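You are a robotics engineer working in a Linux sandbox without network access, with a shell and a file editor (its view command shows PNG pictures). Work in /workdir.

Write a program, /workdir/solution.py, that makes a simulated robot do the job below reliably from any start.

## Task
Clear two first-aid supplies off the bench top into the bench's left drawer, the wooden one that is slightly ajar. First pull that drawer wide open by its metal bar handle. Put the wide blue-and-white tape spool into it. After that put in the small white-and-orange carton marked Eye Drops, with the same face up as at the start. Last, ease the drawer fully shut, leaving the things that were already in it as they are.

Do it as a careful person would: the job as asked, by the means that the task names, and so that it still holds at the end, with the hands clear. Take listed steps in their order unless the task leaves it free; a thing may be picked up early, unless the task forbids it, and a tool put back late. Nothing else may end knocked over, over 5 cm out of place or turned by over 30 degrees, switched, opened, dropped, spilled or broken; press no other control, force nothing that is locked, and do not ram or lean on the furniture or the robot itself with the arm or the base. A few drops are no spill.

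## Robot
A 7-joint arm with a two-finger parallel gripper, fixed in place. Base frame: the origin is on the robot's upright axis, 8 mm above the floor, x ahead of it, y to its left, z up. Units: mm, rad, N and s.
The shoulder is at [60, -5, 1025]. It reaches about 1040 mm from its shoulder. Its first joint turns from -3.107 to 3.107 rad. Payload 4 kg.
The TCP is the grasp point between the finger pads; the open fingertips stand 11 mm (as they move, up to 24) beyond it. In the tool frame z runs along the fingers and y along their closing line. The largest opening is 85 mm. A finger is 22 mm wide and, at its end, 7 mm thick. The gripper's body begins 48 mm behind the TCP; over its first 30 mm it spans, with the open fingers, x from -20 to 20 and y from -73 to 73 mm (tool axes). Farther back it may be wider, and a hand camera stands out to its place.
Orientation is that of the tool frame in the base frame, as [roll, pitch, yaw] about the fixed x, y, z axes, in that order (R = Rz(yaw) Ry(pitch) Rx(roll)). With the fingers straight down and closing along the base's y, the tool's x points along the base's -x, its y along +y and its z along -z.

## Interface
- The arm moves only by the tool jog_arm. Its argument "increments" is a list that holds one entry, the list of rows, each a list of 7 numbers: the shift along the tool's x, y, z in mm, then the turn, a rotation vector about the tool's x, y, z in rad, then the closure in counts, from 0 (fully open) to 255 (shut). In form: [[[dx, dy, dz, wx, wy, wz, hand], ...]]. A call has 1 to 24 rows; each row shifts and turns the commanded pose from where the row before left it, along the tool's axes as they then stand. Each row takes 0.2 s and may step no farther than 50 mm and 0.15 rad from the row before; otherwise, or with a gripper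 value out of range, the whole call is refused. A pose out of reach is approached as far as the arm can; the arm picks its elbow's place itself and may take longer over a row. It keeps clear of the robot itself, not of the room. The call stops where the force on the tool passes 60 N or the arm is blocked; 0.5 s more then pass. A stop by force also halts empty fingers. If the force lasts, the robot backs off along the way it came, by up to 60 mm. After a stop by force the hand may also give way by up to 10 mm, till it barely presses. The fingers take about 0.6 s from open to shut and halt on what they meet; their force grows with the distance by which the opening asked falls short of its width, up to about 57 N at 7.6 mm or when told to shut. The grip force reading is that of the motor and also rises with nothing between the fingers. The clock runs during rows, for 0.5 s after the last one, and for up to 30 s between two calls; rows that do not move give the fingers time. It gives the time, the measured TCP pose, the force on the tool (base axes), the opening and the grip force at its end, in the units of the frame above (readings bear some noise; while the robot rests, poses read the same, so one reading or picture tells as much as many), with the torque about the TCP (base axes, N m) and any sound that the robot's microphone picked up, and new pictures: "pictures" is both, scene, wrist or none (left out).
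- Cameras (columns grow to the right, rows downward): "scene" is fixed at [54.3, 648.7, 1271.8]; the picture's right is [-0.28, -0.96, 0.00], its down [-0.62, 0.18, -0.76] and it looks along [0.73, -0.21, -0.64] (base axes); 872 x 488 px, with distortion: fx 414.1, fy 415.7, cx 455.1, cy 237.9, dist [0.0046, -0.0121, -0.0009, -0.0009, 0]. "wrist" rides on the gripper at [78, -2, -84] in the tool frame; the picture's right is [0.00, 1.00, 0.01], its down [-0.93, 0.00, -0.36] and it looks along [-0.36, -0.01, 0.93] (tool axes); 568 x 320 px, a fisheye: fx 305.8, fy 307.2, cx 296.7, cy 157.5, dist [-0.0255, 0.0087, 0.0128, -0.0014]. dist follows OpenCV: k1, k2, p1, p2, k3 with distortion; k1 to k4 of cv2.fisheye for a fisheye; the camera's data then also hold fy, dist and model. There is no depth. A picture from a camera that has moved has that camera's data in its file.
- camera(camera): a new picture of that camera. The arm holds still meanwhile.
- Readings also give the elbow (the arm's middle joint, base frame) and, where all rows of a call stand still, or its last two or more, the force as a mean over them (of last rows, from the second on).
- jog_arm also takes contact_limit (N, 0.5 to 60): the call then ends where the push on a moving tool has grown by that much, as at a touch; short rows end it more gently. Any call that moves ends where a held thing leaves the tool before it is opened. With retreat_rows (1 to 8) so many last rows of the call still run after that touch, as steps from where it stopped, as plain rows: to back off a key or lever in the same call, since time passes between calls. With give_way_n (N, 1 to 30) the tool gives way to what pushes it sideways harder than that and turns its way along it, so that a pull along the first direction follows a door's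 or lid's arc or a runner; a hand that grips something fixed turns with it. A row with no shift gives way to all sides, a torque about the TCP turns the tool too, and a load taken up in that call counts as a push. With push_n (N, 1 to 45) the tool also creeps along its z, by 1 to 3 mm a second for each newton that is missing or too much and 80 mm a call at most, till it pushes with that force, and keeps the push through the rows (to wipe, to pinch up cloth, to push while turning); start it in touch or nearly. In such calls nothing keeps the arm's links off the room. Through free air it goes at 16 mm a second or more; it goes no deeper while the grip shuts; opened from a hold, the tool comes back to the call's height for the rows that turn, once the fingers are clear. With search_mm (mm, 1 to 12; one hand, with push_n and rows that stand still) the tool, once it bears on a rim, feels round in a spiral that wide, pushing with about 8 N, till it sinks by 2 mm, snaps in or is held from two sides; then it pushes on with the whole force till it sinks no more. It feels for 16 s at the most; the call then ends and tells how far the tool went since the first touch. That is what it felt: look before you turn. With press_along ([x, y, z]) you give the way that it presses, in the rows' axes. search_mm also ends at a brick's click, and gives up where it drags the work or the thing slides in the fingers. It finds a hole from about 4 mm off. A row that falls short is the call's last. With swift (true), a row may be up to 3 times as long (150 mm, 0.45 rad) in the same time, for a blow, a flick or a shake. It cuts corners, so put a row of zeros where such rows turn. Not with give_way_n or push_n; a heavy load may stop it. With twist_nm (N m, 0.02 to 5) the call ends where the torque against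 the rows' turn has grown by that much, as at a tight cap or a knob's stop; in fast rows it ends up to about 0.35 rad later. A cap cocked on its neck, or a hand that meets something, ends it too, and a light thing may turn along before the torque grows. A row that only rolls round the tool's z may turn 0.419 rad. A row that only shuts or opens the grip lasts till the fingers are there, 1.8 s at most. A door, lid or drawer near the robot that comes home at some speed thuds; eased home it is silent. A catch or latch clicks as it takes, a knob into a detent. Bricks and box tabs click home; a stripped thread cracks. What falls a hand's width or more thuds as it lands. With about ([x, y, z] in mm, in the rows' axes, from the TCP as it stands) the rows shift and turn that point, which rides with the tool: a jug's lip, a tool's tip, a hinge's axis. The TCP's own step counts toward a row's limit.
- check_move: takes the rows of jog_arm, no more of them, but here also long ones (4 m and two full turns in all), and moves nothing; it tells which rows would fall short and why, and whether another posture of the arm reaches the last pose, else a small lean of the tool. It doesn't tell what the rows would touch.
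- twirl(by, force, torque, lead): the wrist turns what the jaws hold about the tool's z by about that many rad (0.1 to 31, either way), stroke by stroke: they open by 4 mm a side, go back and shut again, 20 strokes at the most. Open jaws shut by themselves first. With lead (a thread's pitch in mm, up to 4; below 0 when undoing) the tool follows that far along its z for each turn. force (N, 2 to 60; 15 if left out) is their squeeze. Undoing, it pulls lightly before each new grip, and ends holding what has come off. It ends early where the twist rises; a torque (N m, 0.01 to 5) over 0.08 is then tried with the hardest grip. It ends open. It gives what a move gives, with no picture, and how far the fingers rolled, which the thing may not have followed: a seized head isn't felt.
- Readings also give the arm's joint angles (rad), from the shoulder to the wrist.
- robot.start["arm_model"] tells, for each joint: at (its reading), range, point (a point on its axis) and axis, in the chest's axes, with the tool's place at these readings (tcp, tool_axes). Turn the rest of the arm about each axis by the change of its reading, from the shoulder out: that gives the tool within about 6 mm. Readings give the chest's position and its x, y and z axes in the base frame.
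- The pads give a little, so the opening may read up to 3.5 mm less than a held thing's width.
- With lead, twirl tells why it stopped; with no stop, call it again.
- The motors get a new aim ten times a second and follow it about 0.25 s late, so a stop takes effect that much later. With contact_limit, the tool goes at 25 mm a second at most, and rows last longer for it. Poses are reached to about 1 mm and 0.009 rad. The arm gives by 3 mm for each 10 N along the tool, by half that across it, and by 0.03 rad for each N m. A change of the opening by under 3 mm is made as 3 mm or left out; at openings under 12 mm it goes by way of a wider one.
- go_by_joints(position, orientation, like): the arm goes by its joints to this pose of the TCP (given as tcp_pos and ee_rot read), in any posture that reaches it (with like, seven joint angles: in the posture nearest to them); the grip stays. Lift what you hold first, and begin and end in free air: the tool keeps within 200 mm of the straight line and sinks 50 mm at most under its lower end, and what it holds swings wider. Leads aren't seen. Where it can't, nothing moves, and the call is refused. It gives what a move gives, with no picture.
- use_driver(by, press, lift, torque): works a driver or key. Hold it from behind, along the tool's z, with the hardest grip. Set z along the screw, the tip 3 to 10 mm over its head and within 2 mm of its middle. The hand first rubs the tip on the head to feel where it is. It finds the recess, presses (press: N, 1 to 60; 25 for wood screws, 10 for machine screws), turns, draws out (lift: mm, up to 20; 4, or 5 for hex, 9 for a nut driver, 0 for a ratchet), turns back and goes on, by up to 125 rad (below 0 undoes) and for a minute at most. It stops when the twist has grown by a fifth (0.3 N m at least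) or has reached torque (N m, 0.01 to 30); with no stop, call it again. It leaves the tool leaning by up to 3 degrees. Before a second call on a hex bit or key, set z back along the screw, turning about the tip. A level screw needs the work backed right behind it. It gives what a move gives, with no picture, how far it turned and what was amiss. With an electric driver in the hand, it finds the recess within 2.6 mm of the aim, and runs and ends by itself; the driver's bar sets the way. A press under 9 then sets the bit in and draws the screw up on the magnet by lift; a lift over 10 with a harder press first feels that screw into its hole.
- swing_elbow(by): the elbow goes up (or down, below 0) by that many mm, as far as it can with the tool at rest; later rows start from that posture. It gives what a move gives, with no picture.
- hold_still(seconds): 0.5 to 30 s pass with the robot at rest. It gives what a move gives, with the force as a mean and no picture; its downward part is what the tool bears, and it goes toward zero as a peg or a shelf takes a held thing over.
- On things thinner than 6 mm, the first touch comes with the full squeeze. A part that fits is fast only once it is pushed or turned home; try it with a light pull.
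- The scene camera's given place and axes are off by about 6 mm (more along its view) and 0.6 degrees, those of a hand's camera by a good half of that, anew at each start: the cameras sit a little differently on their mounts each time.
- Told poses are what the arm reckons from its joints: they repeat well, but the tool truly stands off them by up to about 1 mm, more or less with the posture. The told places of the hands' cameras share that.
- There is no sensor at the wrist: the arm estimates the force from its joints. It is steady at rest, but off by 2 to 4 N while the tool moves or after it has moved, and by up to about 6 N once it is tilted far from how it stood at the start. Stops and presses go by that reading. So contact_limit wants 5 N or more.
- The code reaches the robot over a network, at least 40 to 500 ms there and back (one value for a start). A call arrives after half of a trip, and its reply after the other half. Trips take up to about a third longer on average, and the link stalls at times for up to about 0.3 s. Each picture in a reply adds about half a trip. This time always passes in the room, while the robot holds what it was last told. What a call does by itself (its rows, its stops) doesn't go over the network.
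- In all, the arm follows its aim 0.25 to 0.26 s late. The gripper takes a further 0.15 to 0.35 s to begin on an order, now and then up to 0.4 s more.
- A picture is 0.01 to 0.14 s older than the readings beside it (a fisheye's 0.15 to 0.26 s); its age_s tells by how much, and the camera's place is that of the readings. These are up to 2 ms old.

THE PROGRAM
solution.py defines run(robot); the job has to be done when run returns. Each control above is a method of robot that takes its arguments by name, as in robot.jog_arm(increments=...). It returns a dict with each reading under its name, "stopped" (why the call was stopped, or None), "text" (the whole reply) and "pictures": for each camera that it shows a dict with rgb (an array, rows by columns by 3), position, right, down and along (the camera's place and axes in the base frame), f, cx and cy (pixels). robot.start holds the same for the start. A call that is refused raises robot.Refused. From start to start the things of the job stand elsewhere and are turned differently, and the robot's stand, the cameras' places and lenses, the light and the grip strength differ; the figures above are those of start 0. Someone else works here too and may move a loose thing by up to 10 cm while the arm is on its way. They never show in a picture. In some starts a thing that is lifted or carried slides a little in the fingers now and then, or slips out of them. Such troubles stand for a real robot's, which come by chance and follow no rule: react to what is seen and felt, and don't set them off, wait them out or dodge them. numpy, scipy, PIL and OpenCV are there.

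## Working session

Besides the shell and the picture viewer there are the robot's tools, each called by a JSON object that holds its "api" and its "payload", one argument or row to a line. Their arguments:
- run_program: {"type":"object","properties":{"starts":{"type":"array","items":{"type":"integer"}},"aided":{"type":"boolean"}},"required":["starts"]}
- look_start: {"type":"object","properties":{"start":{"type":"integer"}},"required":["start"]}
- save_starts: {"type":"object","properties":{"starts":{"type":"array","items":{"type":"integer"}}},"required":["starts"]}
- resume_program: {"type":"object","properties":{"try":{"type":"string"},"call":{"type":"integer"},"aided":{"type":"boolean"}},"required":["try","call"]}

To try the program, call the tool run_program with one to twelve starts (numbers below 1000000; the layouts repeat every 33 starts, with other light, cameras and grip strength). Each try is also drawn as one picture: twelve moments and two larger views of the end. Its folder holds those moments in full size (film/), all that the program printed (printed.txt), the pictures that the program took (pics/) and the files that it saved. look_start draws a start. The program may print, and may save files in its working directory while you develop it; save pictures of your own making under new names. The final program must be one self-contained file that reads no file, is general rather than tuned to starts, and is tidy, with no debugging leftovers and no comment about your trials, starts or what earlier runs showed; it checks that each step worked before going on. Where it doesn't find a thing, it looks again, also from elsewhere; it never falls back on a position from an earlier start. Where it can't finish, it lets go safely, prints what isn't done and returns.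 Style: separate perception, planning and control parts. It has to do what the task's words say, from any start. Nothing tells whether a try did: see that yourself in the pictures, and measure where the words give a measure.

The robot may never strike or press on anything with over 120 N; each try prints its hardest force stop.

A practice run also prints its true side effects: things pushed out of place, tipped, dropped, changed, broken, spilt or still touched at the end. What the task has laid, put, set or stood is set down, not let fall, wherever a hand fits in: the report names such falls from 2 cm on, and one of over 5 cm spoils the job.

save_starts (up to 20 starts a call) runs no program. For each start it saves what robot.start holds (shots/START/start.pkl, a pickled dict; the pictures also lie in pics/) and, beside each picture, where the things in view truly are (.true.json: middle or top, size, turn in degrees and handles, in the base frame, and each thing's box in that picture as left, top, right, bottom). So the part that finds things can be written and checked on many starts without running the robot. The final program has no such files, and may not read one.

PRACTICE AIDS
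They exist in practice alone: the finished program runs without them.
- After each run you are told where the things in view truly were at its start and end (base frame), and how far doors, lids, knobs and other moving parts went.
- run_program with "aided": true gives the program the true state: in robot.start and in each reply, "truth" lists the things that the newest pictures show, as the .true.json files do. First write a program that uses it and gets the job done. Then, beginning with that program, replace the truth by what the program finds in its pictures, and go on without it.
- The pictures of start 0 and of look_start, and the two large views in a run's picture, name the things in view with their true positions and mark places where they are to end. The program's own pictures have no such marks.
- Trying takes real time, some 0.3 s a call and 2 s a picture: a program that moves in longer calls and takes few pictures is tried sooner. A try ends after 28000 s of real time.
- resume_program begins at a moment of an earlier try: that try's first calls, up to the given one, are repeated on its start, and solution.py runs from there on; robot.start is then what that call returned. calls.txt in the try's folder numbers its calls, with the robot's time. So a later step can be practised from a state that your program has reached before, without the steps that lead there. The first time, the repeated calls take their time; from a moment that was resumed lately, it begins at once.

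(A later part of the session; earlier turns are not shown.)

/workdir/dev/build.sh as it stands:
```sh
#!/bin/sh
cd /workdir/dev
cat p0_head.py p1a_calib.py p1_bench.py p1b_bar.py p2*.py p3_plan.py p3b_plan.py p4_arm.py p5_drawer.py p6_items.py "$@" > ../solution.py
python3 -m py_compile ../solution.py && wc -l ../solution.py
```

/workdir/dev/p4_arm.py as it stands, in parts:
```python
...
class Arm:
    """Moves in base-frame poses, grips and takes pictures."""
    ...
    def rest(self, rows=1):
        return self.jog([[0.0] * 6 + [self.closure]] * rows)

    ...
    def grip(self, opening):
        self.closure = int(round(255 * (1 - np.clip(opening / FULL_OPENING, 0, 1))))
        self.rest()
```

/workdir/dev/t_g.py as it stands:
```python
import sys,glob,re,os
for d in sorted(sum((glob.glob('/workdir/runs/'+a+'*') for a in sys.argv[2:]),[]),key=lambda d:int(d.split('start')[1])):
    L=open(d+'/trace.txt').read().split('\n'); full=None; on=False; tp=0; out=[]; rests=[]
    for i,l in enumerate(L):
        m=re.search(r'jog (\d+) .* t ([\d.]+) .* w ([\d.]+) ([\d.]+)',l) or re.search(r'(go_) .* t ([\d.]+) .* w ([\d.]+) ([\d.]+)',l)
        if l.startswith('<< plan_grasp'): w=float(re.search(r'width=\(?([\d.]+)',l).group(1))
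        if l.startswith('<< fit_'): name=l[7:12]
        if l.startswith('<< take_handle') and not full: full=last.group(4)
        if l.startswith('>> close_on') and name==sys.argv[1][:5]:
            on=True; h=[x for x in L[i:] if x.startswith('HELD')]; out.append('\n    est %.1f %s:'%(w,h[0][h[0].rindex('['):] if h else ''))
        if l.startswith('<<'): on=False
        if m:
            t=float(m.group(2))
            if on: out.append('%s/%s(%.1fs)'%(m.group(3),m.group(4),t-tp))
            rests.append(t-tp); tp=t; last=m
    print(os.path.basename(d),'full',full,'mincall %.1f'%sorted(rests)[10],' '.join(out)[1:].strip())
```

```bash
cd /workdir/dev && python3 t_g.py spool 020 | cut -c1-150; cat > x_crush.py <<'E'
def run(robot):
    A=Arm(robot); out=[]
    W=27.8
    for up,short in [(24,s) for s in (0.5,1,1.5,2,2.5,3,3.5,4)]+[(4,s) for s in (0.5,1,1.5,2,2.5,3,3.5,4)]:
        A.grip(W+up); t=A.reading['time_s']; A.grip(W-short); a=(A.opening,A.squeeze,A.reading['time_s']-t); h='crack' in A.reading['text']; A.rest(3); h|='crack' in A.reading['text']
        out.append('%d,%.1f: %s/%s(%.1f) %s/%s%s'%(up,short,*a,A.opening,A.squeeze,' CRACK'*h))
        if h: break
    print(' | '.join(out)); A.grip(45)
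E
./build.sh x_crush.py
```

```text
020_start13 full 73.8 mincall 0.9 est 38.6 [55.0, 32.0, 29.0]: 38.4/0.1(1.3s) 43.2/0.0(1.1s) 38.0/19.2(1.6s)
020_start14 full 33.7 mincall 0.9 est 43.0 [43.0, 43.0, 26.0]: 42.4/0.1(1.2s) 47.2/0.0(1.3s) 41.6/19.2(1.3s) 
    est 43.2 [43.0, 43.0, 26.0]: 42.4/0.1(1.3s) 47.2/0.0(1.2s) 41.6/2.9(1.3s) 47.2/0.0(1.1s) 41.6/18.4(1.5s)
020_start15 full 40.7 mincall 0.8 est 42.0 [42.0, 42.0, 26.0]: 42.0/0.1(1.3s) 46.0/0.0(1.3s) 41.1/18.5(1.4s)
020_start16 full 66.5 mincall 0.9 est 42.2 [42.0, 42.0, 29.0]: 42.2/0.1(1.8s) 46.5/0.1(1.1s) 40.9/2.9(1.2s) 46.9/0.0(1.4s) 40.9/19.1(1.3s)
020_start17 full 79.1 mincall 0.8 est 37.0 [37.0, 37.0, 26.0]: 36.8/1.6(1.2s) 41.6/0.0(1.2s) 36.4/21.3(1.9s)
020_start18 full 95.7 mincall 0.8 est 35.6 [35.0, 35.0, 24.0]: 35.1/0.1(1.4s) 40.5/0.2(1.0s) 34.8/23.7(1.4s)
020_start19 full 22.6 mincall 0.8 est 44.4 [44.0, 44.0, 24.0]: 44.0/0.2(1.4s) 48.7/0.0(1.1s) 42.0/0.7(1.3s) 47.9/0.1(1.2s) 42.0/17.7(1.5s)
020_start20 full 66.1 mincall 1.1 est 36.0 [36.0, 36.0, 22.0]: 35.2/0.1(1.5s) 40.4/0.1(1.6s) 35.2/17.5(1.7s)
020_start23 full 68.9 mincall 0.9 est 40.4 [40.0, 40.0, 28.0]: 40.3/0.0(1.2s) 44.5/0.2(1.1s) 39.5/16.6(1.6s)
020_start24 full 67.8 mincall 0.8 est 37.0 [37.0, 37.0, 24.0]: 36.9/0.1(1.3s) 40.9/0.1(1.3s) 36.3/17.8(1.2s)
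020_start25 full 91.5 mincall 1.1 est 35.0 [35.0, 35.0, 28.0]: 34.0/0.3(1.6s) 39.2/0.1(1.5s) 33.6/9.4(1.6s)
020_start26 full 48.6 mincall 0.8 est 38.0 [37.0, 37.0, 26.0]: 38.0/0.1(1.3s) 42.0/0.1(1.0s) 37.2/4.2(1.2s) 41.6/0.1(1.2s) 37.2/22.4(1.3s)
1315 ../solution.py
```

{"api": "resume_program", "payload": {
  "try": "020_start18",
  "call": 161
}}

```text
start 18: the program ran to its end; ended at 211 s after 14 calls; force stops 0; side effects: eye drops broken; the hand isn't clear of eye drops; picture: runs/021_start18/film.png
truly, at the start (base frame, mm): left bench drawer middle [356.0, -779.0, 544.0], slid to 37.3 (shut 0.0, open 308.0); tape spool middle [444.0, -707.0, 673.0], turned -119.0 degrees; eye drop carton middle [76.0, -751.0, 674.0], turned 54.0 degrees
truly, at the end (base frame, mm): left bench drawer middle [369.0, -509.0, 544.0], slid to 307.6 (shut 0.0, open 308.0); eye drop carton middle [77.0, -751.0, 674.0], turned 54.0 degrees; bite gel tube middle [146.0, -598.0, 523.0], turned 173.0 degrees; box of plasters middle [239.0, -581.0, 529.0], turned 158.0 degrees; burn gel carton middle [365.0, -610.0, 531.0], turned 116.0 degrees; right bench drawer middle [-265.0, -786.0, 544.0], slid to 0.0 (shut 0.0, open 308.0); nose drop carton middle [361.0, -517.0, 531.0], turned 162.0 degrees; narrow tablet strip middle [450.0, -673.0, 520.0], turned -170.0 degrees; sponge middle [-328.0, -919.0, 674.0]; plaster pack middle [431.0, -1012.0, 666.0], turned 171.0 degrees; tablet strip middle [429.0, -1021.0, 673.0], turned 172.0 degrees
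truly, parts that move: left bench drawer slides from 0 (shut) to 308 (open) mm: 37.3 at the start, 37.3 to 307.6 on the way, 307.6 at the end; right bench drawer slides from 0 (shut) to 308 (open) mm: 0 at the start, 0 to 0 on the way, 0 at the end
24,0.5: 27.9/0.0(1.2) 27.9/0.0 | 24,1.0: 27.6/3.5(1.4) 27.6/3.3 | 24,1.5: 27.2/6.4(1.3) 27.2/6.2 | 24,2.0: 26.8/36.9(1.3) 25.3/0.0 CRACK
```

```bash
cd /workdir/dev && cat > x_crush.py <<'E'
def run(robot):
    A=Arm(robot); out=[]
    W=27.8
    for up,short in [(5,s) for s in (0.8,1.13,1.47)*6+(3.5,)*6+(3.15,)*4+(2.8,)*4+(2.47,)*4]:
        A.grip(W+up); t=A.reading['time_s']; A.grip(W-short); a=(A.opening,A.squeeze,A.reading['time_s']-t); h='crack' in A.reading['text']; A.rest(3); h|='crack' in A.reading['text']
        out.append('%.1f: %s/%s(%.1f)'%(short,*a)+(' %s/%s'%(A.opening,A.squeeze))*(abs(A.squeeze-a[1])>1)+' CRACK'*h)
        if h: break
    print(' | '.join(out)); A.grip(45)
E
./build.sh x_crush.py
```

```text
1315 ../solution.py
```

{"api": "resume_program", "payload": {
  "try": "020_start18",
  "call": 161
}}

```text
start 18: the program ran to its end; ended at 323 s after 110 calls; force stops 0; side effects: the hand isn't clear of eye drops; picture: runs/022_start18/film.png
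truly, at the start (base frame, mm): left bench drawer middle [356.0, -779.0, 544.0], slid to 37.3 (shut 0.0, open 308.0); tape spool middle [444.0, -707.0, 673.0], turned -119.0 degrees; eye drop carton middle [76.0, -751.0, 674.0], turned 54.0 degrees
truly, at the end (base frame, mm): left bench drawer middle [369.0, -509.0, 544.0], slid to 307.6 (shut 0.0, open 308.0); eye drop carton middle [76.0, -752.0, 674.0], turned 55.0 degrees; bite gel tube middle [146.0, -598.0, 523.0], turned 173.0 degrees; box of plasters middle [239.0, -581.0, 529.0], turned 158.0 degrees; burn gel carton middle [365.0, -610.0, 531.0], turned 116.0 degrees; right bench drawer middle [-265.0, -786.0, 544.0], slid to 0.0 (shut 0.0, open 308.0); nose drop carton middle [361.0, -517.0, 531.0], turned 162.0 degrees; narrow tablet strip middle [450.0, -673.0, 520.0], turned -170.0 degrees; sponge middle [-328.0, -919.0, 674.0]; plaster pack middle [431.0, -1012.0, 666.0], turned 171.0 degrees; tablet strip middle [429.0, -1021.0, 673.0], turned 172.0 degrees
truly, parts that move: left bench drawer slides from 0 (shut) to 308 (open) mm: 37.3 at the start, 37.3 to 307.6 on the way, 307.6 at the end; right bench drawer slides from 0 (shut) to 308 (open) mm: 0 at the start, 0 to 0 on the way, 0 at the end
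0.8: 27.6/3.4(1.0) | 1.1: 27.6/1.4(1.0) | 1.5: 27.2/4.9(1.0) | 0.8: 27.6/3.0(1.0) | 1.1: 27.2/6.0(1.0) | 1.5: 27.6/3.0(1.2) | 0.8: 27.6/1.1(1.2) | 1.1: 27.2/5.2(1.2) | 1.5: 27.2/8.0(1.2) | 0.8: 27.6/3.7(1.0) | 1.1: 27.6/1.4(1.2) | 1.5: 27.2/5.5(1.2) | 0.8: 27.6/2.6(1.2) | 1.1: 27.2/5.7(1.0) | 1.5: 27.6/3.1(1.2) | 0.8: 27.6/0.9(1.1) | 1.1: 27.2/5.4(1.2) | 1.5: 27.2/7.7(1.2) | 3.5: 27.2/21.0(1.2) | 3.5: 27.2/19.6(1.2) | 3.5: 27.2/19.4(1.1) | 3.5: 27.2/18.6(1.2) | 3.5: 27.2/19.2(1.0) | 3.5: 27.2/18.4(1.2) | 3.1: 27.2/22.5(1.2) | 3.1: 27.2/22.0(1.0) | 3.1: 27.2/22.0(1.2) | 3.1: 26.8/23.8(1.3) | 2.8: 27.2/13.6(1.2) | 2.8: 27.2/22.1(1.4) | 2.8: 27.2/12.6(1.0) | 2.8: 27.2/21.9(1.4) | 2.5: 27.2/14.0(1.2) | 2.5: 27.2/11.2(1.0) | 2.5: 27.2/10.1(1.2) | 2.5: 26.8/29.5(1.0) 26.0/5.1
```

```bash
cd /workdir/dev && cat > x_crush.py <<'E'
def run(robot):
    A=Arm(robot)
    def probe(start):
        for ask in np.arange(start,10,-2/3):
            A.grip(ask+4); A.grip(ask)
            if A.squeeze>1.2: return ask,A.opening
    ask,W=probe(A.opening-22); print('touch',round(ask,1),W,A.squeeze)
    for mode,err in (('o',3.0),('t',3.9),('o',3.7),('o',4.3),('o',2.6),('o',1.0)):
        F=[];O=[]
        for k in range(20):
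            A.grip(W+4+k%5)
            if mode=='t': A.grip(W-0.7)
            A.grip(W-err); f=A.squeeze; h='crack' in A.reading['text']; A.rest(3); h|='crack' in A.reading['text']
            F.append(round(max(f,A.squeeze))); O.append(A.opening)
            if h or A.opening<W-1.3: print(mode,err,F,O[-3:],'CRACK'*h); A.grip(W+15); return
        print(mode,err,sorted(F)[::3]+[max(F)],min(O),max(O))
    A.grip(W+15)
E
./build.sh x_crush.py
```

```text
1324 ../solution.py
```

{"api": "resume_program", "payload": {
  "try": "020_start18",
  "call": 161
}}

```text
start 18: the program ran to its end; ended at 541 s after 289 calls; force stops 0; side effects: the hand isn't clear of eye drops; picture: runs/023_start18/film.png
truly, at the start (base frame, mm): left bench drawer middle [356.0, -779.0, 544.0], slid to 37.3 (shut 0.0, open 308.0); tape spool middle [444.0, -707.0, 673.0], turned -119.0 degrees; eye drop carton middle [76.0, -751.0, 674.0], turned 54.0 degrees
truly, at the end (base frame, mm): left bench drawer middle [369.0, -509.0, 544.0], slid to 307.6 (shut 0.0, open 308.0); eye drop carton middle [76.0, -752.0, 674.0], turned 55.0 degrees; bite gel tube middle [146.0, -598.0, 523.0], turned 173.0 degrees; box of plasters middle [239.0, -581.0, 529.0], turned 158.0 degrees; burn gel carton middle [365.0, -610.0, 531.0], turned 116.0 degrees; right bench drawer middle [-265.0, -786.0, 544.0], slid to 0.0 (shut 0.0, open 308.0); nose drop carton middle [361.0, -517.0, 531.0], turned 162.0 degrees; narrow tablet strip middle [450.0, -673.0, 520.0], turned -170.0 degrees; sponge middle [-328.0, -919.0, 674.0]; plaster pack middle [431.0, -1012.0, 666.0], turned 171.0 degrees; tablet strip middle [429.0, -1021.0, 673.0], turned 172.0 degrees
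truly, parts that move: left bench drawer slides from 0 (shut) to 308 (open) mm: 37.3 at the start, 37.3 to 307.6 on the way, 307.6 at the end; right bench drawer slides from 0 (shut) to 308 (open) mm: 0 at the start, 0 to 0 on the way, 0 at the end
touch 26.8 27.6 3.5
o 3.0 [19, 19, 21, 21, 22, 23, 24, 24] 26.8 27.2
t 3.9 [25, 26, 26, 26, 26, 27, 33, 33] 26.4 26.8
o 3.7 [18, 19, 19, 19, 20, 20, 20, 20] 26.8 26.8
o 4.3 [26, 26, 27, 27, 27, 27, 27, 32] 26.4 26.4
o 2.6 [14, 11, 12, 11, 31] [26.8, 26.8, 24.9]
```

{"api": "resume_program", "payload": {
  "try": "020_start17",
  "call": 186
}}

```text
start 17: the program ran to its end; ended at 690 s after 396 calls; force stops 0; side effects: the hand isn't clear of eye drops; picture: runs/024_start17/film.png
truly, at the start (base frame, mm): left bench drawer middle [844.0, 57.0, 596.0], slid to 37.7 (shut 0.0, open 311.0); tape spool middle [831.0, -208.0, 740.0], turned -111.0 degrees; eye drop carton middle [736.0, -138.0, 742.0], turned -136.0 degrees
truly, at the end (base frame, mm): left bench drawer middle [646.0, 245.0, 596.0], slid to 311.1 (shut 0.0, open 311.0); tape spool middle [660.0, 321.0, 580.0], turned -50.0 degrees; left drawer of the bench top [684.0, 209.0, 567.0], turned -133.0 degrees; eye drop carton middle [813.0, -145.0, 742.0], turned -139.0 degrees; plaster pack middle [1078.0, -51.0, 732.0], turned -155.0 degrees; tablet strip middle [1082.0, -61.0, 740.0], turned -154.0 degrees; tube cap middle [1133.0, -156.0, 736.0], turned -37.0 degrees; ointment tube middle [1155.0, -129.0, 732.0], turned -37.0 degrees; bite gel tube middle [567.0, 14.0, 572.0], turned -137.0 degrees; narrow tablet strip middle [844.0, 167.0, 569.0], turned 98.0 degrees; tube cap middle [543.0, 40.0, 577.0],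 turned -137.0 degrees; box of plasters middle [602.0, 109.0, 579.0], turned -116.0 degrees; burn gel carton middle [705.0, 176.0, 582.0], turned -86.0 degrees; crepe bandage middle [1196.0, -156.0, 747.0]
truly, parts that move: left bench drawer slides from 0 (shut) to 311 (open) mm: 37.7 at the start, 37.7 to 311.1 on the way, 311.1 at the end; right bench drawer slides from 0 (shut) to 311 (open) mm: 0 at the start, 0 to 0 on the way, 0 at the end
touch 29.6 30.8 4.2
o 3.0 [15, 16, 16, 16, 16, 16, 16, 17] 30.4 30.4
t 3.9 [20, 21, 21, 22, 22, 22, 22, 22] 30.0 30.4
o 3.7 [15, 16, 16, 16, 16, 17, 21, 21] 30.0 30.4
o 4.3 [23, 23, 24, 24, 24, 24, 24, 24] 30.0 30.0
o 2.6 [9, 10, 10, 11, 11, 12, 23, 26] 30.4 30.4
o 1.0 [2, 2, 3, 4, 5, 6, 6, 6] 30.4 30.8
```

{"api": "resume_program", "payload": {
  "try": "020_start16",
  "call": 164
}}

```text
start 16: the program ran to its end; ended at 752 s after 392 calls; force stops 0; side effects: the hand isn't clear of eye drops; picture: runs/025_start16/film.png
truly, at the start (base frame, mm): left bench drawer middle [893.0, -101.0, 643.0], slid to 41.2 (shut 0.0, open 340.0); tape spool middle [685.0, -212.0, 798.0], turned 23.0 degrees; eye drop carton middle [769.0, -339.0, 800.0], turned 55.0 degrees
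truly, at the end (base frame, mm): left bench drawer middle [659.0, 85.0, 643.0], slid to 340.2 (shut 0.0, open 340.0); tape spool middle [687.0, 160.0, 627.0], turned 95.0 degrees; left drawer of the bench top [704.0, 49.0, 612.0], turned -129.0 degrees; eye drop carton middle [776.0, -344.0, 800.0], turned 55.0 degrees; bite gel tube middle [594.0, -174.0, 618.0], turned -133.0 degrees; box of plasters middle [639.0, -94.0, 626.0], turned -151.0 degrees; tube cap middle [565.0, -146.0, 623.0], turned -133.0 degrees; tablet strip middle [1153.0, -266.0, 798.0], turned 173.0 degrees; plaster pack middle [1155.0, -256.0, 789.0], turned 172.0 degrees; burn gel carton middle [751.0, 22.0, 629.0], turned -87.0 degrees; antiseptic cream tube middle [474.0, -77.0, 618.0], turned -126.0 degrees
truly, parts that move: left bench drawer slides from 0 (shut) to 340 (open) mm: 41.2 at the start, 41.2 to 340.2 on the way, 340.2 at the end; right bench drawer slides from 0 (shut) to 340 (open) mm: 0 at the start, 0 to 0 on the way, 0 at the end
touch 52.5 53.1 3.3
o 3.0 [13, 13, 13, 13, 13, 14, 14, 14] 52.5 52.8
t 3.9 [21, 22, 22, 23, 23, 23, 23, 23] 52.1 52.5
o 3.7 [18, 18, 18, 18, 18, 19, 19, 19] 52.5 52.5
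o 4.3 [22, 23, 24, 24, 25, 26, 26, 26] 52.1 52.1
o 2.6 [10, 12, 14, 14, 15, 16, 16, 16] 52.5 52.8
o 1.0 [2, 2, 3, 3, 4, 5, 5, 6] 52.8 53.1
```

```bash
cd /workdir/dev && ls && cat build.sh && wc -l p*.py && cat p0_head.py p1a_calib.py
```

```text
build.sh
collect.py
collect_v1.py
data.py
explore1.py
hooks.py
lib.py
p0_head.py
p1_bench.py
p1a_calib.py
p1b_bar.py
p2_items.py
p3_plan.py
p3b_plan.py
p4_arm.py
p5_drawer.py
p6_items.py
reclose.py
reclose2.py
reopen.py
rep.py
t_c.py
t_dr.py
t_edge.py
t_fing.py
t_fl.py
t_g.py
t_i.py
t_pl.py
t_tr.py
t_v.py
x_creep.py
x_crush.py
#!/bin/sh
cd /workdir/dev
cat p0_head.py p1a_calib.py p1_bench.py p1b_bar.py p2*.py p3_plan.py p3b_plan.py p4_arm.py p5_drawer.py p6_items.py "$@" > ../solution.py
python3 -m py_compile ../solution.py && wc -l ../solution.py
  195 p0_head.py
  101 p1_bench.py
   38 p1a_calib.py
   38 p1b_bar.py
  272 p2_items.py
   88 p3_plan.py
  126 p3b_plan.py
  106 p4_arm.py
  211 p5_drawer.py
  132 p6_items.py
 1307 total
"""Puts the tape spool and the eye drop carton into the bench's left drawer.

The file has four parts: geometry, perception (pictures to positions), planning
(positions to poses) and control (poses to calls, and the job itself).
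Lengths are in mm, angles in rad, forces in N.
"""
from copy import copy
from dataclasses import dataclass, replace
from itertools import combinations

import cv2
import numpy as np
from scipy import ndimage, optimize
from scipy.spatial.transform import Rotation

UP = np.array([0.0, 0.0, 1.0])
DEG = np.pi / 180

SHOULDER = np.array([60.0, 0.0, 1025.0])
WRIST_TO_TCP = 309.5
WRIST_REACH = (275.0, 718.0)
FULL_OPENING = 85.0
PAD_HALF_WIDTH = 11.0
PAD_THICKNESS = 7.5
PAD_LENGTH = 38.0


class Failure(Exception):
    """A step of the job could not be done."""


# ---------------------------------------------------------------------------
# Geometry
# ---------------------------------------------------------------------------

def unit(vector):
    vector = np.asarray(vector, float)
    return vector / np.linalg.norm(vector, axis=-1, keepdims=True)


def level(angle):
    """The horizontal unit vector with this bearing."""
    return np.array([np.cos(angle), np.sin(angle), 0.0])


def bearing(vector):
    return float(np.arctan2(vector[1], vector[0]))


def wrap(angle, period=2 * np.pi):
    return (angle + period / 2) % period - period / 2


def at_height(point, z):
    return np.array([point[0], point[1], z], float)


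def tool_axes(heading, lean):
    """Fingers down, leaning forward along `heading`, which is also the camera's side."""
    z = level(heading) * np.sin(lean) - UP * np.cos(lean)
    x = level(heading) * np.cos(lean) + UP * np.sin(lean)
    return np.column_stack([x, np.cross(z, x), z])


def fingertip(opening):
    """How far the fingertips stand beyond the TCP; they swing on 57 mm links."""
    return float(np.sqrt(57.0 ** 2 - (opening / 2 - 5.0) ** 2) - 32.0)


def finger_boxes(opening):
    """Pads and finger links as ((x0, x1), (y0, y1), (z0, z1)) in the tool frame."""
    tip, half = fingertip(opening), opening / 2
    root = tip - PAD_LENGTH
    boxes = []
    for side in (-1, 1):
        boxes.append(((-PAD_HALF_WIDTH, PAD_HALF_WIDTH),
                      (side * half, side * (half + PAD_THICKNESS)), (root, tip)))
        boxes.append(((-20, 20), (side * half, side * (half + 32)), (root - 30, root)))
    return boxes


def box_corners(box):
    return np.array([[x, y, z] for x in box[0] for y in box[1] for z in box[2]], float)


def sample(image, pixels):
    """Bilinear values of an image at (column, row) positions."""
    where = [pixels[..., 1], pixels[..., 0]]
    if image.ndim == 2:
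        return ndimage.map_coordinates(image, where, order=1, mode="nearest")
    return np.stack([sample(image[..., c], pixels) for c in range(image.shape[2])], -1)


def blur(image, sigma):
    return cv2.GaussianBlur(image.astype(np.float32), (0, 0), sigma)


def disc(radius):
    return cv2.getStructuringElement(cv2.MORPH_ELLIPSE, (2 * radius + 1,) * 2)


class View:
    """A picture with its camera model; `hidden` marks where the fingers cover it."""

    def __init__(self, picture):
        self.rgb = np.asarray(picture["rgb"], np.float32)
        self.position = np.array(picture["position"], float)
        self.axes = np.array([picture[k] for k in ("right", "down", "along")], float)
        self.focal = np.array([picture["f"], picture.get("fy", picture["f"])], float)
        self.centre = np.array([picture["cx"], picture["cy"]], float)
        self.fisheye = picture.get("model") == "fisheye"
        self.dist = np.array(picture.get("dist", np.zeros(5)), float)
        self.hidden = np.zeros(self.rgb.shape[:2], np.uint8)
        self.log = np.log(blur(self.rgb, 0.6) + 6.0)

    def project(self, points):
        """Pixels of base-frame points; those that the lens can't show land far outside."""
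        x, y, z = np.moveaxis((np.asarray(points, float) - self.position) @ self.axes.T, -1, 0)
        k, radius = self.dist, np.hypot(x, y) + 1e-9
        angle = np.arctan2(radius, z)
        if self.fisheye:
            gain = angle * np.polyval([k[3], k[2], k[1], k[0], 1], angle ** 2) / radius
            flat, shown = np.stack([x * gain, y * gain], -1), angle < 1.4
        else:
            gain = np.tan(np.minimum(angle, 1.0)) / radius
            a, b = x * gain, y * gain
            r2 = a * a + b * b
            gain = np.polyval([k[4], k[1], k[0], 1], r2)
            flat = np.stack([a * gain + 2 * k[2] * a * b + k[3] * (r2 + 2 * a * a),
                             b * gain + 2 * k[3] * a * b + k[2] * (r2 + 2 * b * b)], -1)
            shown = angle < 1.0
        return np.where(np.asarray(shown)[..., None], flat * self.focal + self.centre, -1e4)

    def rays(self, pixels):
        """Unit directions in the base frame of a list of pixels."""
        flat = ((np.asarray(pixels, float) - self.centre) / self.focal).reshape(-1, 1, 2)
        undistort = cv2.fisheye.undistortPoints if self.fisheye else cv2.undistortPoints
        flat = undistort(flat, np.eye(3), self.dist).reshape(-1, 2)
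        return unit(np.column_stack([flat, np.ones(len(flat))]) @ self.axes)

    def hide(self, corners, margin=7):
        """Marks the picture of a convex body as hidden."""
        pixels = self.project(corners)
        pixels = pixels[pixels[:, 0] > -5e3]
        if len(pixels) >= 3:
            outline = cv2.convexHull(np.round(pixels).astype(np.int32))
            cv2.fillConvexPoly(self.hidden, outline, 1)
            cv2.polylines(self.hidden, [outline], True, 1, 2 * margin + 1)

    def without(self, mask):
        """The same view with these pixels hidden too."""
        view = copy(self)
        view.hidden = self.hidden | mask
        return view

    def shows(self, pixels):
        rows, columns = self.hidden.shape
        u, v = np.round(pixels[..., 0]).astype(int), np.round(pixels[..., 1]).astype(int)
        inside = (u >= 2) & (u < columns - 2) & (v >= 2) & (v < rows - 2)
        return inside & (self.hidden[np.clip(v, 0, rows - 1), np.clip(u, 0, columns - 1)] == 0)

    def rectify(self, points):
        """The log colours at a grid of points, and which of them are in sight."""
        pixels = self.project(points).astype(np.float32)
        colours = cv2.remap(self.log, pixels[..., 0], pixels[..., 1], cv2.INTER_LINEAR,
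                            borderMode=cv2.BORDER_REPLICATE)
        return colours, self.shows(pixels)


@dataclass
class Bench:
    """The bench's frame: depth counts inward from the stone top's front edge, side to the left."""
    yaw: float
    offset: float
    top: float

    @property
    def inward(self):
        return level(self.yaw)

    @property
    def left(self):
        return level(self.yaw + np.pi / 2)

    def point(self, depth, side, height=0.0):
        depth, side, height = (np.asarray(v, float)[..., None] for v in (depth, side, height))
        return (self.offset + depth) * self.inward + side * self.left + (self.top + height) * UP

    def depth(self, points):
        return np.asarray(points) @ self.inward - self.offset

    def side(self, points):
        return np.asarray(points) @ self.left


# ---------------------------------------------------------------------------
# Perception: the hand camera's seat
# ---------------------------------------------------------------------------

def grid_around(centre, reach, step):
    """All points of a cubic grid, one per row."""
    ticks = np.arange(-reach, reach + step / 2, step)
    return np.stack(np.meshgrid(*[ticks] * len(centre)), -1).reshape(-1, len(centre)) + centre


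def camera_shift(view, tcp, axes, opening):
    """How far the hand camera sits from its told place (tool axes), by the pads' outlines."""
    tip, half, x = fingertip(opening), opening / 2, PAD_HALF_WIDTH
    along = np.linspace(0.15, 0.85, 8)[:, None]
    points, outward = [], []
    for side in (-1, 1):
        corners = np.array([[x, half + PAD_THICKNESS, tip], [x, half, tip], [-x, half, tip],
                            [-x, half, tip - 25]]) * [1, side, 1] @ axes.T + tcp
        outline = view.project(corners)
        for k in range(3):
            normal = unit((outline[k + 1] - outline[k])[::-1] * [1, -1])
            points.append(corners[k] + along * (corners[k + 1] - corners[k]))
            outward += [normal * np.sign(normal @ (outline[k] - outline.mean(0)))] * len(along)
    points, outward = np.concatenate(points), np.array(outward)
    light = blur(view.rgb.mean(-1), 0.8)

    def contrast(shifts):
        pixels = view.project(points - (shifts @ axes.T)[:, None])
        step = sample(light, pixels + outward) - sample(light, pixels - outward)
        return step.mean(1) / np.median(light)

    shift = np.zeros(3)
    for reach, step in ((10.0, 1.0), (1.5, 0.25)):
        shifts = grid_around(shift, reach, step)
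        shift = shifts[np.argmax(contrast(shifts))]
    return shift if contrast(shift[None])[0] > 0.12 else np.zeros(3)
```

```bash
cd /workdir/dev && cat p4_arm.py p5_drawer.py
```

```text
# ---------------------------------------------------------------------------
# Control: the arm
# ---------------------------------------------------------------------------

class Arm:
    """Moves in base-frame poses, grips and takes pictures."""

    ROW_TIME = 0.2
    ROWS_PER_CALL = 24

    def __init__(self, robot):
        self.robot = robot
        self.reading = robot.start
        self.closure = 0
        self.camera_shift = np.zeros(3)
        camera = self.view()
        along = self.axes.T @ camera.axes[2]
        self.mount = self.axes.T @ (camera.position - self.position), np.arctan2(-along[0], along[2])

    @property
    def position(self):
        return np.array(self.reading["tcp_pos"], float)

    @property
    def axes(self):
        return Rotation.from_euler("xyz", self.reading["ee_rot"]).as_matrix()

    @property
    def force(self):
        return np.array(self.reading["ft_force"], float)

    @property
    def opening(self):
        return float(self.reading["grip_width"])

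    @property
    def squeeze(self):
        return float(self.reading["grip_force"])

    def view(self, camera="wrist"):
        view = View(self.robot.camera(camera=camera)["pictures"][camera])
        if camera == "wrist":
            view.position += self.axes @ self.camera_shift
            for box in finger_boxes(self.opening):
                view.hide(box_corners(box) @ self.axes.T + self.position, margin=12)
        return view

    def rows_to(self, position, axes, speed):
        """Rows of a straight move from where the tool stands."""
        turn = Rotation.from_matrix(self.axes.T @ axes).as_rotvec()
        way = self.axes.T @ (position - self.position)
        count = int(np.ceil(max(np.linalg.norm(way) / (speed * self.ROW_TIME),
                                np.linalg.norm(turn) / 0.12, 1)))
        steps = Rotation.from_rotvec(np.outer(np.arange(count) / count, turn)).inv().apply(way / count)
        return [[*map(float, step), *map(float, turn / count), self.closure] for step in steps]

    def jog(self, rows, **options):
        """Runs rows; tells whether they all ran without a stop."""
        for first in range(0, len(rows), self.ROWS_PER_CALL):
            self.reading = self.robot.jog_arm(increments=[rows[first:first + self.ROWS_PER_CALL]], **options)
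            if self.reading["stopped"]:
                return False
        return True

    def rest(self, rows=1):
        return self.jog([[0.0] * 6 + [self.closure]] * rows)

    def move(self, position, axes=None, speed=200.0, **options):
        """A straight move; tells whether it ran without a stop."""
        return self.jog(self.rows_to(position, self.axes if axes is None else axes, speed), **options)

    def is_at(self, position, axes, slack):
        turn = Rotation.from_matrix(self.axes.T @ axes).magnitude()
        return np.linalg.norm(position - self.position) < slack and turn < 0.012 * slack

    def go(self, position, axes=None, speed=200.0, slack=4.0):
        """A move through free air that turns the hand the way that its last joint allows."""
        axes = self.axes if axes is None else axes
        turn = (wrap(bearing(position - SHOULDER) - bearing(self.position - SHOULDER))
                + roll_from_arm(position, axes) - roll_from_arm(self.position, self.axes))
        if abs(turn) > 130 * DEG and not np.allclose(axes, self.axes, atol=0.3):
            halfway = Rotation.from_euler("z", turn / 2).as_matrix() @ self.axes
            if not self.move((position + self.position) / 2, halfway, speed):
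                return False
        if not self.move(position, axes, speed):
            return False
        if not self.is_at(position, axes, slack) and self.rest() and self.is_at(position, axes, 12.0):
            self.move(position, axes, speed)
        return not self.reading["stopped"] and self.is_at(position, axes, slack + 3.0)

    def unwind(self, position, axes):
        """Goes to a pose high above the bench by the joints, ending with the elbow up."""
        posture = [bearing(position - SHOULDER), 0.5, 0.0, 1.5, 0.0, 1.0, -roll_from_arm(position, axes)]
        try:
            self.reading = self.robot.go_by_joints(
                position=position.tolist(), like=[float(angle) for angle in posture],
                orientation=Rotation.from_matrix(axes).as_euler("xyz").tolist())
        except self.robot.Refused:
            return self.go(position, axes)
        return self.is_at(position, axes, 8.0)

    def grip(self, opening):
        self.closure = int(round(255 * (1 - np.clip(opening / FULL_OPENING, 0, 1))))
        self.rest()


# ---------------------------------------------------------------------------
# Control: the job
# ---------------------------------------------------------------------------

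WIDE_OPEN = 230.0         # the least pull that counts as wide open
CREEP = 7.0               # mm a second, toward a stop or a surface
CARRY_HEIGHT = 50.0       # of an item's foot over the bench top
TRAVEL_HEIGHT = 100.0     # of the empty hand over the bench top
HOLDING_FORCE = 7.0


class Job:
    """The steps of the job, each with its checks."""

    def __init__(self, robot):
        self.arm = Arm(robot)
        self.bench = None
        self.bar = None           # the middle of the handle's bar as first found
        self.hold = None
        self.pulled = 0.0         # how far the drawer stands out from there
        self.drag = 0.0           # the force that moves the drawer
        self.drawer = None
        self.inside = None        # the newest map of the drawer's floor

    def reach(self, position, axes=None, speed=200.0, slack=4.0):
        if not self.arm.go(position, axes, speed, slack):
            raise Failure(f"the hand did not get to {np.round(position).tolist()}")

    def rise(self):
        """Lifts the empty hand clear of everything, drawing it in where the arm is stretched."""
        arm, height = self.arm, self.bench.top + TRAVEL_HEIGHT
        if arm.position[2] < height - 10:
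            arm.move(at_height(arm.position, max(arm.position[2], height - 40)), speed=120)
            self.reach(within_reach(at_height(arm.position, height), arm.axes), slack=10.0)

    def travel(self, position, axes):
        """Takes the empty hand to a pose by way of the free air over the bench top."""
        self.rise()
        height = self.bench.top + TRAVEL_HEIGHT
        if position[2] < height:
            self.reach(within_reach(at_height(position, height), axes), axes, slack=10.0)
        self.reach(position, axes)

    def look(self, eye, target, direct=True):
        (self.reach if direct else self.travel)(*viewing_pose(self.arm.mount, eye, target))
        self.arm.rest()
        return self.arm.view()

    # -- the bench and the drawer

    def find_bench(self):
        """Measures the bench's frame; returns the side coordinate of its left end."""
        arm = self.arm
        arm.grip(FULL_OPENING)
        height = arm.position[2] + 40
        for turn in np.array([0, 0, 50, -100]) * DEG:
            views = [arm.view("scene"), arm.view()]
            for guess in guess_benches(views)[:2]:
                side = np.clip(left_end(views, guess, 14) - 420, *(guess.side(SHOULDER) + np.array([-560, 560])))
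                height = max(height, guess.top + 240)
                eyes = [at_height(guess.point(depth, side), height + 120) for depth in (-190, 40, 190)]
                edge = guess.point(0, side)
                arm.unwind(*viewing_pose(arm.mount, eyes[1], edge))
                self.calibrate_camera(guess.point(260, side), height + 120)
                close = [self.look(eye, (edge + at_height(eye, edge[2])) / 2) for eye in eyes[::-1]]
                self.bench = fit_bench(close)
                if self.bench:
                    return self.follow_edge(close)
            outward = bearing(arm.position - SHOULDER) + turn
            arm.unwind(at_height(SHOULDER + 500 * level(outward), height), tool_axes(outward, 35 * DEG))
        raise Failure("the bench was not found")

    def follow_edge(self, views):
        """Looks further left along the front edge till it is seen to end."""
        bench = self.bench
        end = left_end(views, bench, 4)
        for _ in range(3):
            views = views + [self.look(bench.point(-20, end - 60, 380), bench.point(20, end - 30))]
            end, before = left_end(views, bench, 4), end
            if end - before < 50:
                break
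        return end

    def calibrate_camera(self, spot, height):
        """Finds the hand camera's true seat from the fingers, seen against the bare bench top."""
        arm = self.arm
        view = self.look(at_height(spot, height), spot + 120 * level(bearing(spot - SHOULDER)))
        arm.camera_shift += camera_shift(view, arm.position, arm.axes, arm.opening)

    def sight_bar(self, near, slope, back):
        """Looks at the bar from `back` short of holding it; returns the camera's place and the ray."""
        position, axes = self.hold.pose(near, slope, back)
        place, tilt = self.arm.mount
        aside = np.tan(tilt) * (BAR_AHEAD + back - place[2]) - place[0]
        self.reach(position + aside * axes[:, 0], axes)
        self.arm.rest()
        view = self.arm.view()
        return view.position, find_bar(view, self.bench, near)

    def find_handle(self, end):
        """Finds the first bar handle from the bench's left end."""
        bench = self.bench
        for from_end in (390, 300, 480, 390):
            near = bench.point(-45, end - from_end, -0.145 * bench.top)
            self.hold = plan_bar_hold(bench, near)
            above, axes = self.hold.pose(near, 50 * DEG, 170)
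            self.reach(at_height(above, max(bench.top + 120, min(self.arm.position[2], bench.top + 200))), axes)
            eye, ray = self.sight_bar(near, 50 * DEG, 170)
            if ray is None:
                continue
            near = eye + ray * ((near - eye) @ bench.inward) / (ray @ bench.inward)
            sights = [self.sight_bar(near, slope * DEG, 100) for slope in (46, 16, 31)]
            sights = [(eye, ray)] + [sight for sight in sights if sight[1] is not None]
            if len(sights) >= 3:
                bar, miss = meeting_point(*zip(*sights))
                if miss < 6 and -110 < bench.depth(bar) < 10:
                    self.bar = bar
                    return
            self.reach(*self.hold.pose(near, 50 * DEG, 170))
        raise Failure("the drawer's handle was not found")

    def bar_pose(self, pulled, back=0.0):
        return self.hold.pose(self.bar - pulled * self.bench.inward, self.hold.slope(pulled), back)

    def sight_drawer(self):
        """Corrects how far the drawer stands out by a look at its handle."""
        inward = self.bench.inward
        self.reach(*self.bar_pose(self.pulled, back=100))
        self.arm.grip(FULL_OPENING)
        eye, ray = self.sight_bar(self.bar - self.pulled * inward, min(self.hold.slope(self.pulled), 46 * DEG), 100)
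        if ray is not None:
            point, miss = meeting_point([eye, self.bar], [ray, inward])
            if miss < 10:
                self.pulled = float((self.bar - point) @ inward)

    def take_handle(self):
        arm = self.arm
        arm.grip(BAR_OPENING)
        self.reach(*self.bar_pose(self.pulled, back=35), slack=2.0)
        if not arm.move(*self.bar_pose(self.pulled), speed=25, contact_limit=12):
            raise Failure("the fingers met something short of the handle")
        arm.grip(0)
        if not 5 < arm.opening < 18:
            raise Failure("the fingers did not close on the handle")

    def leave_handle(self):
        arm = self.arm
        arm.grip(BAR_OPENING)
        arm.move(arm.position - 35 * arm.axes[:, 2], speed=60)

    def slide_drawer(self, goal, speed, limit):
        """Slides the held drawer; tells whether it got there before the force rose by `limit`."""
        arm = self.arm
        free = arm.move(*self.bar_pose(goal), speed=speed, contact_limit=limit)
        self.pulled = float((self.bar - arm.position - BAR_AHEAD * arm.axes[:, 2]) @ self.bench.inward)
        if arm.opening < 4:
            raise Failure("the handle slipped out of the fingers")
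        return free

    def slide_to_stop(self, creep_from, beyond, creep):
        """Slides the held drawer toward `beyond`, creeping over the last stretch, till it stands at a stop."""
        way = np.sign(beyond - creep_from)
        against = way * self.bench.inward
        stage, limit = 35.0, 55.0
        while way * (creep_from - self.pulled) > 15:
            if not self.slide_drawer(self.pulled + way * min(stage, abs(creep_from - self.pulled)), 25, limit):
                raise Failure("the drawer sticks")
            stage, limit, self.drag = 100.0, 20.0, max(self.arm.force @ against, 0.0)
        for _ in range(12):
            before, push = self.pulled, max(self.arm.force @ against, 0.0)
            limit = float(np.clip(self.drag + 12 - push, 8, 55))
            free = self.slide_drawer(before + way * 4.5 * creep, creep, limit)
            if way * (self.pulled - before) < 1.5 and (not free or self.arm.force @ against > self.drag + 8):
                return
            if way * (self.pulled - beyond) > 0:
                break
        raise Failure("the drawer did not come to a stop")

    def work_drawer(self, creep_from, beyond, creep, done):
        """Takes the handle, slides the drawer to a stop and lets go, till `done` tells that this worked."""
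        for _ in range(3):
            try:
                self.take_handle()
                self.slide_to_stop(creep_from, beyond, creep)
                trouble = None if done() else Failure("the drawer stopped short")
            except Failure as failure:
                trouble = failure
            self.leave_handle()
            if trouble is None:
                return
            self.sight_drawer()
        raise trouble

    def open_drawer(self):
        self.find_handle(self.find_bench())
        self.work_drawer(WIDE_OPEN + 20, LONGEST_PULL + 30, 10.0, lambda: self.pulled > WIDE_OPEN)
        self.rise()
        self.arm.grip(FULL_OPENING)
        middle = self.bench.point(-self.pulled / 2, self.bench.side(self.bar))
        position, axes = viewing_pose(self.arm.mount, middle + 340 * UP, middle)
        self.arm.go(position)
        self.arm.unwind(position, axes)

    def shut_drawer(self):
        flush = self.bench.depth(self.bar) + 10       # a shut drawer's bar lies about under the top's rim
        self.arm.grip(BAR_OPENING)
        self.travel(*self.bar_pose(self.pulled, back=35))
        self.work_drawer(flush + 15, flush - 30, 3.0, lambda: self.pulled < min(flush + 12, -5))
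        note('SHUT', self.pulled - flush)
        self.reach(*self.bar_pose(self.pulled, back=150), slack=10.0)
```

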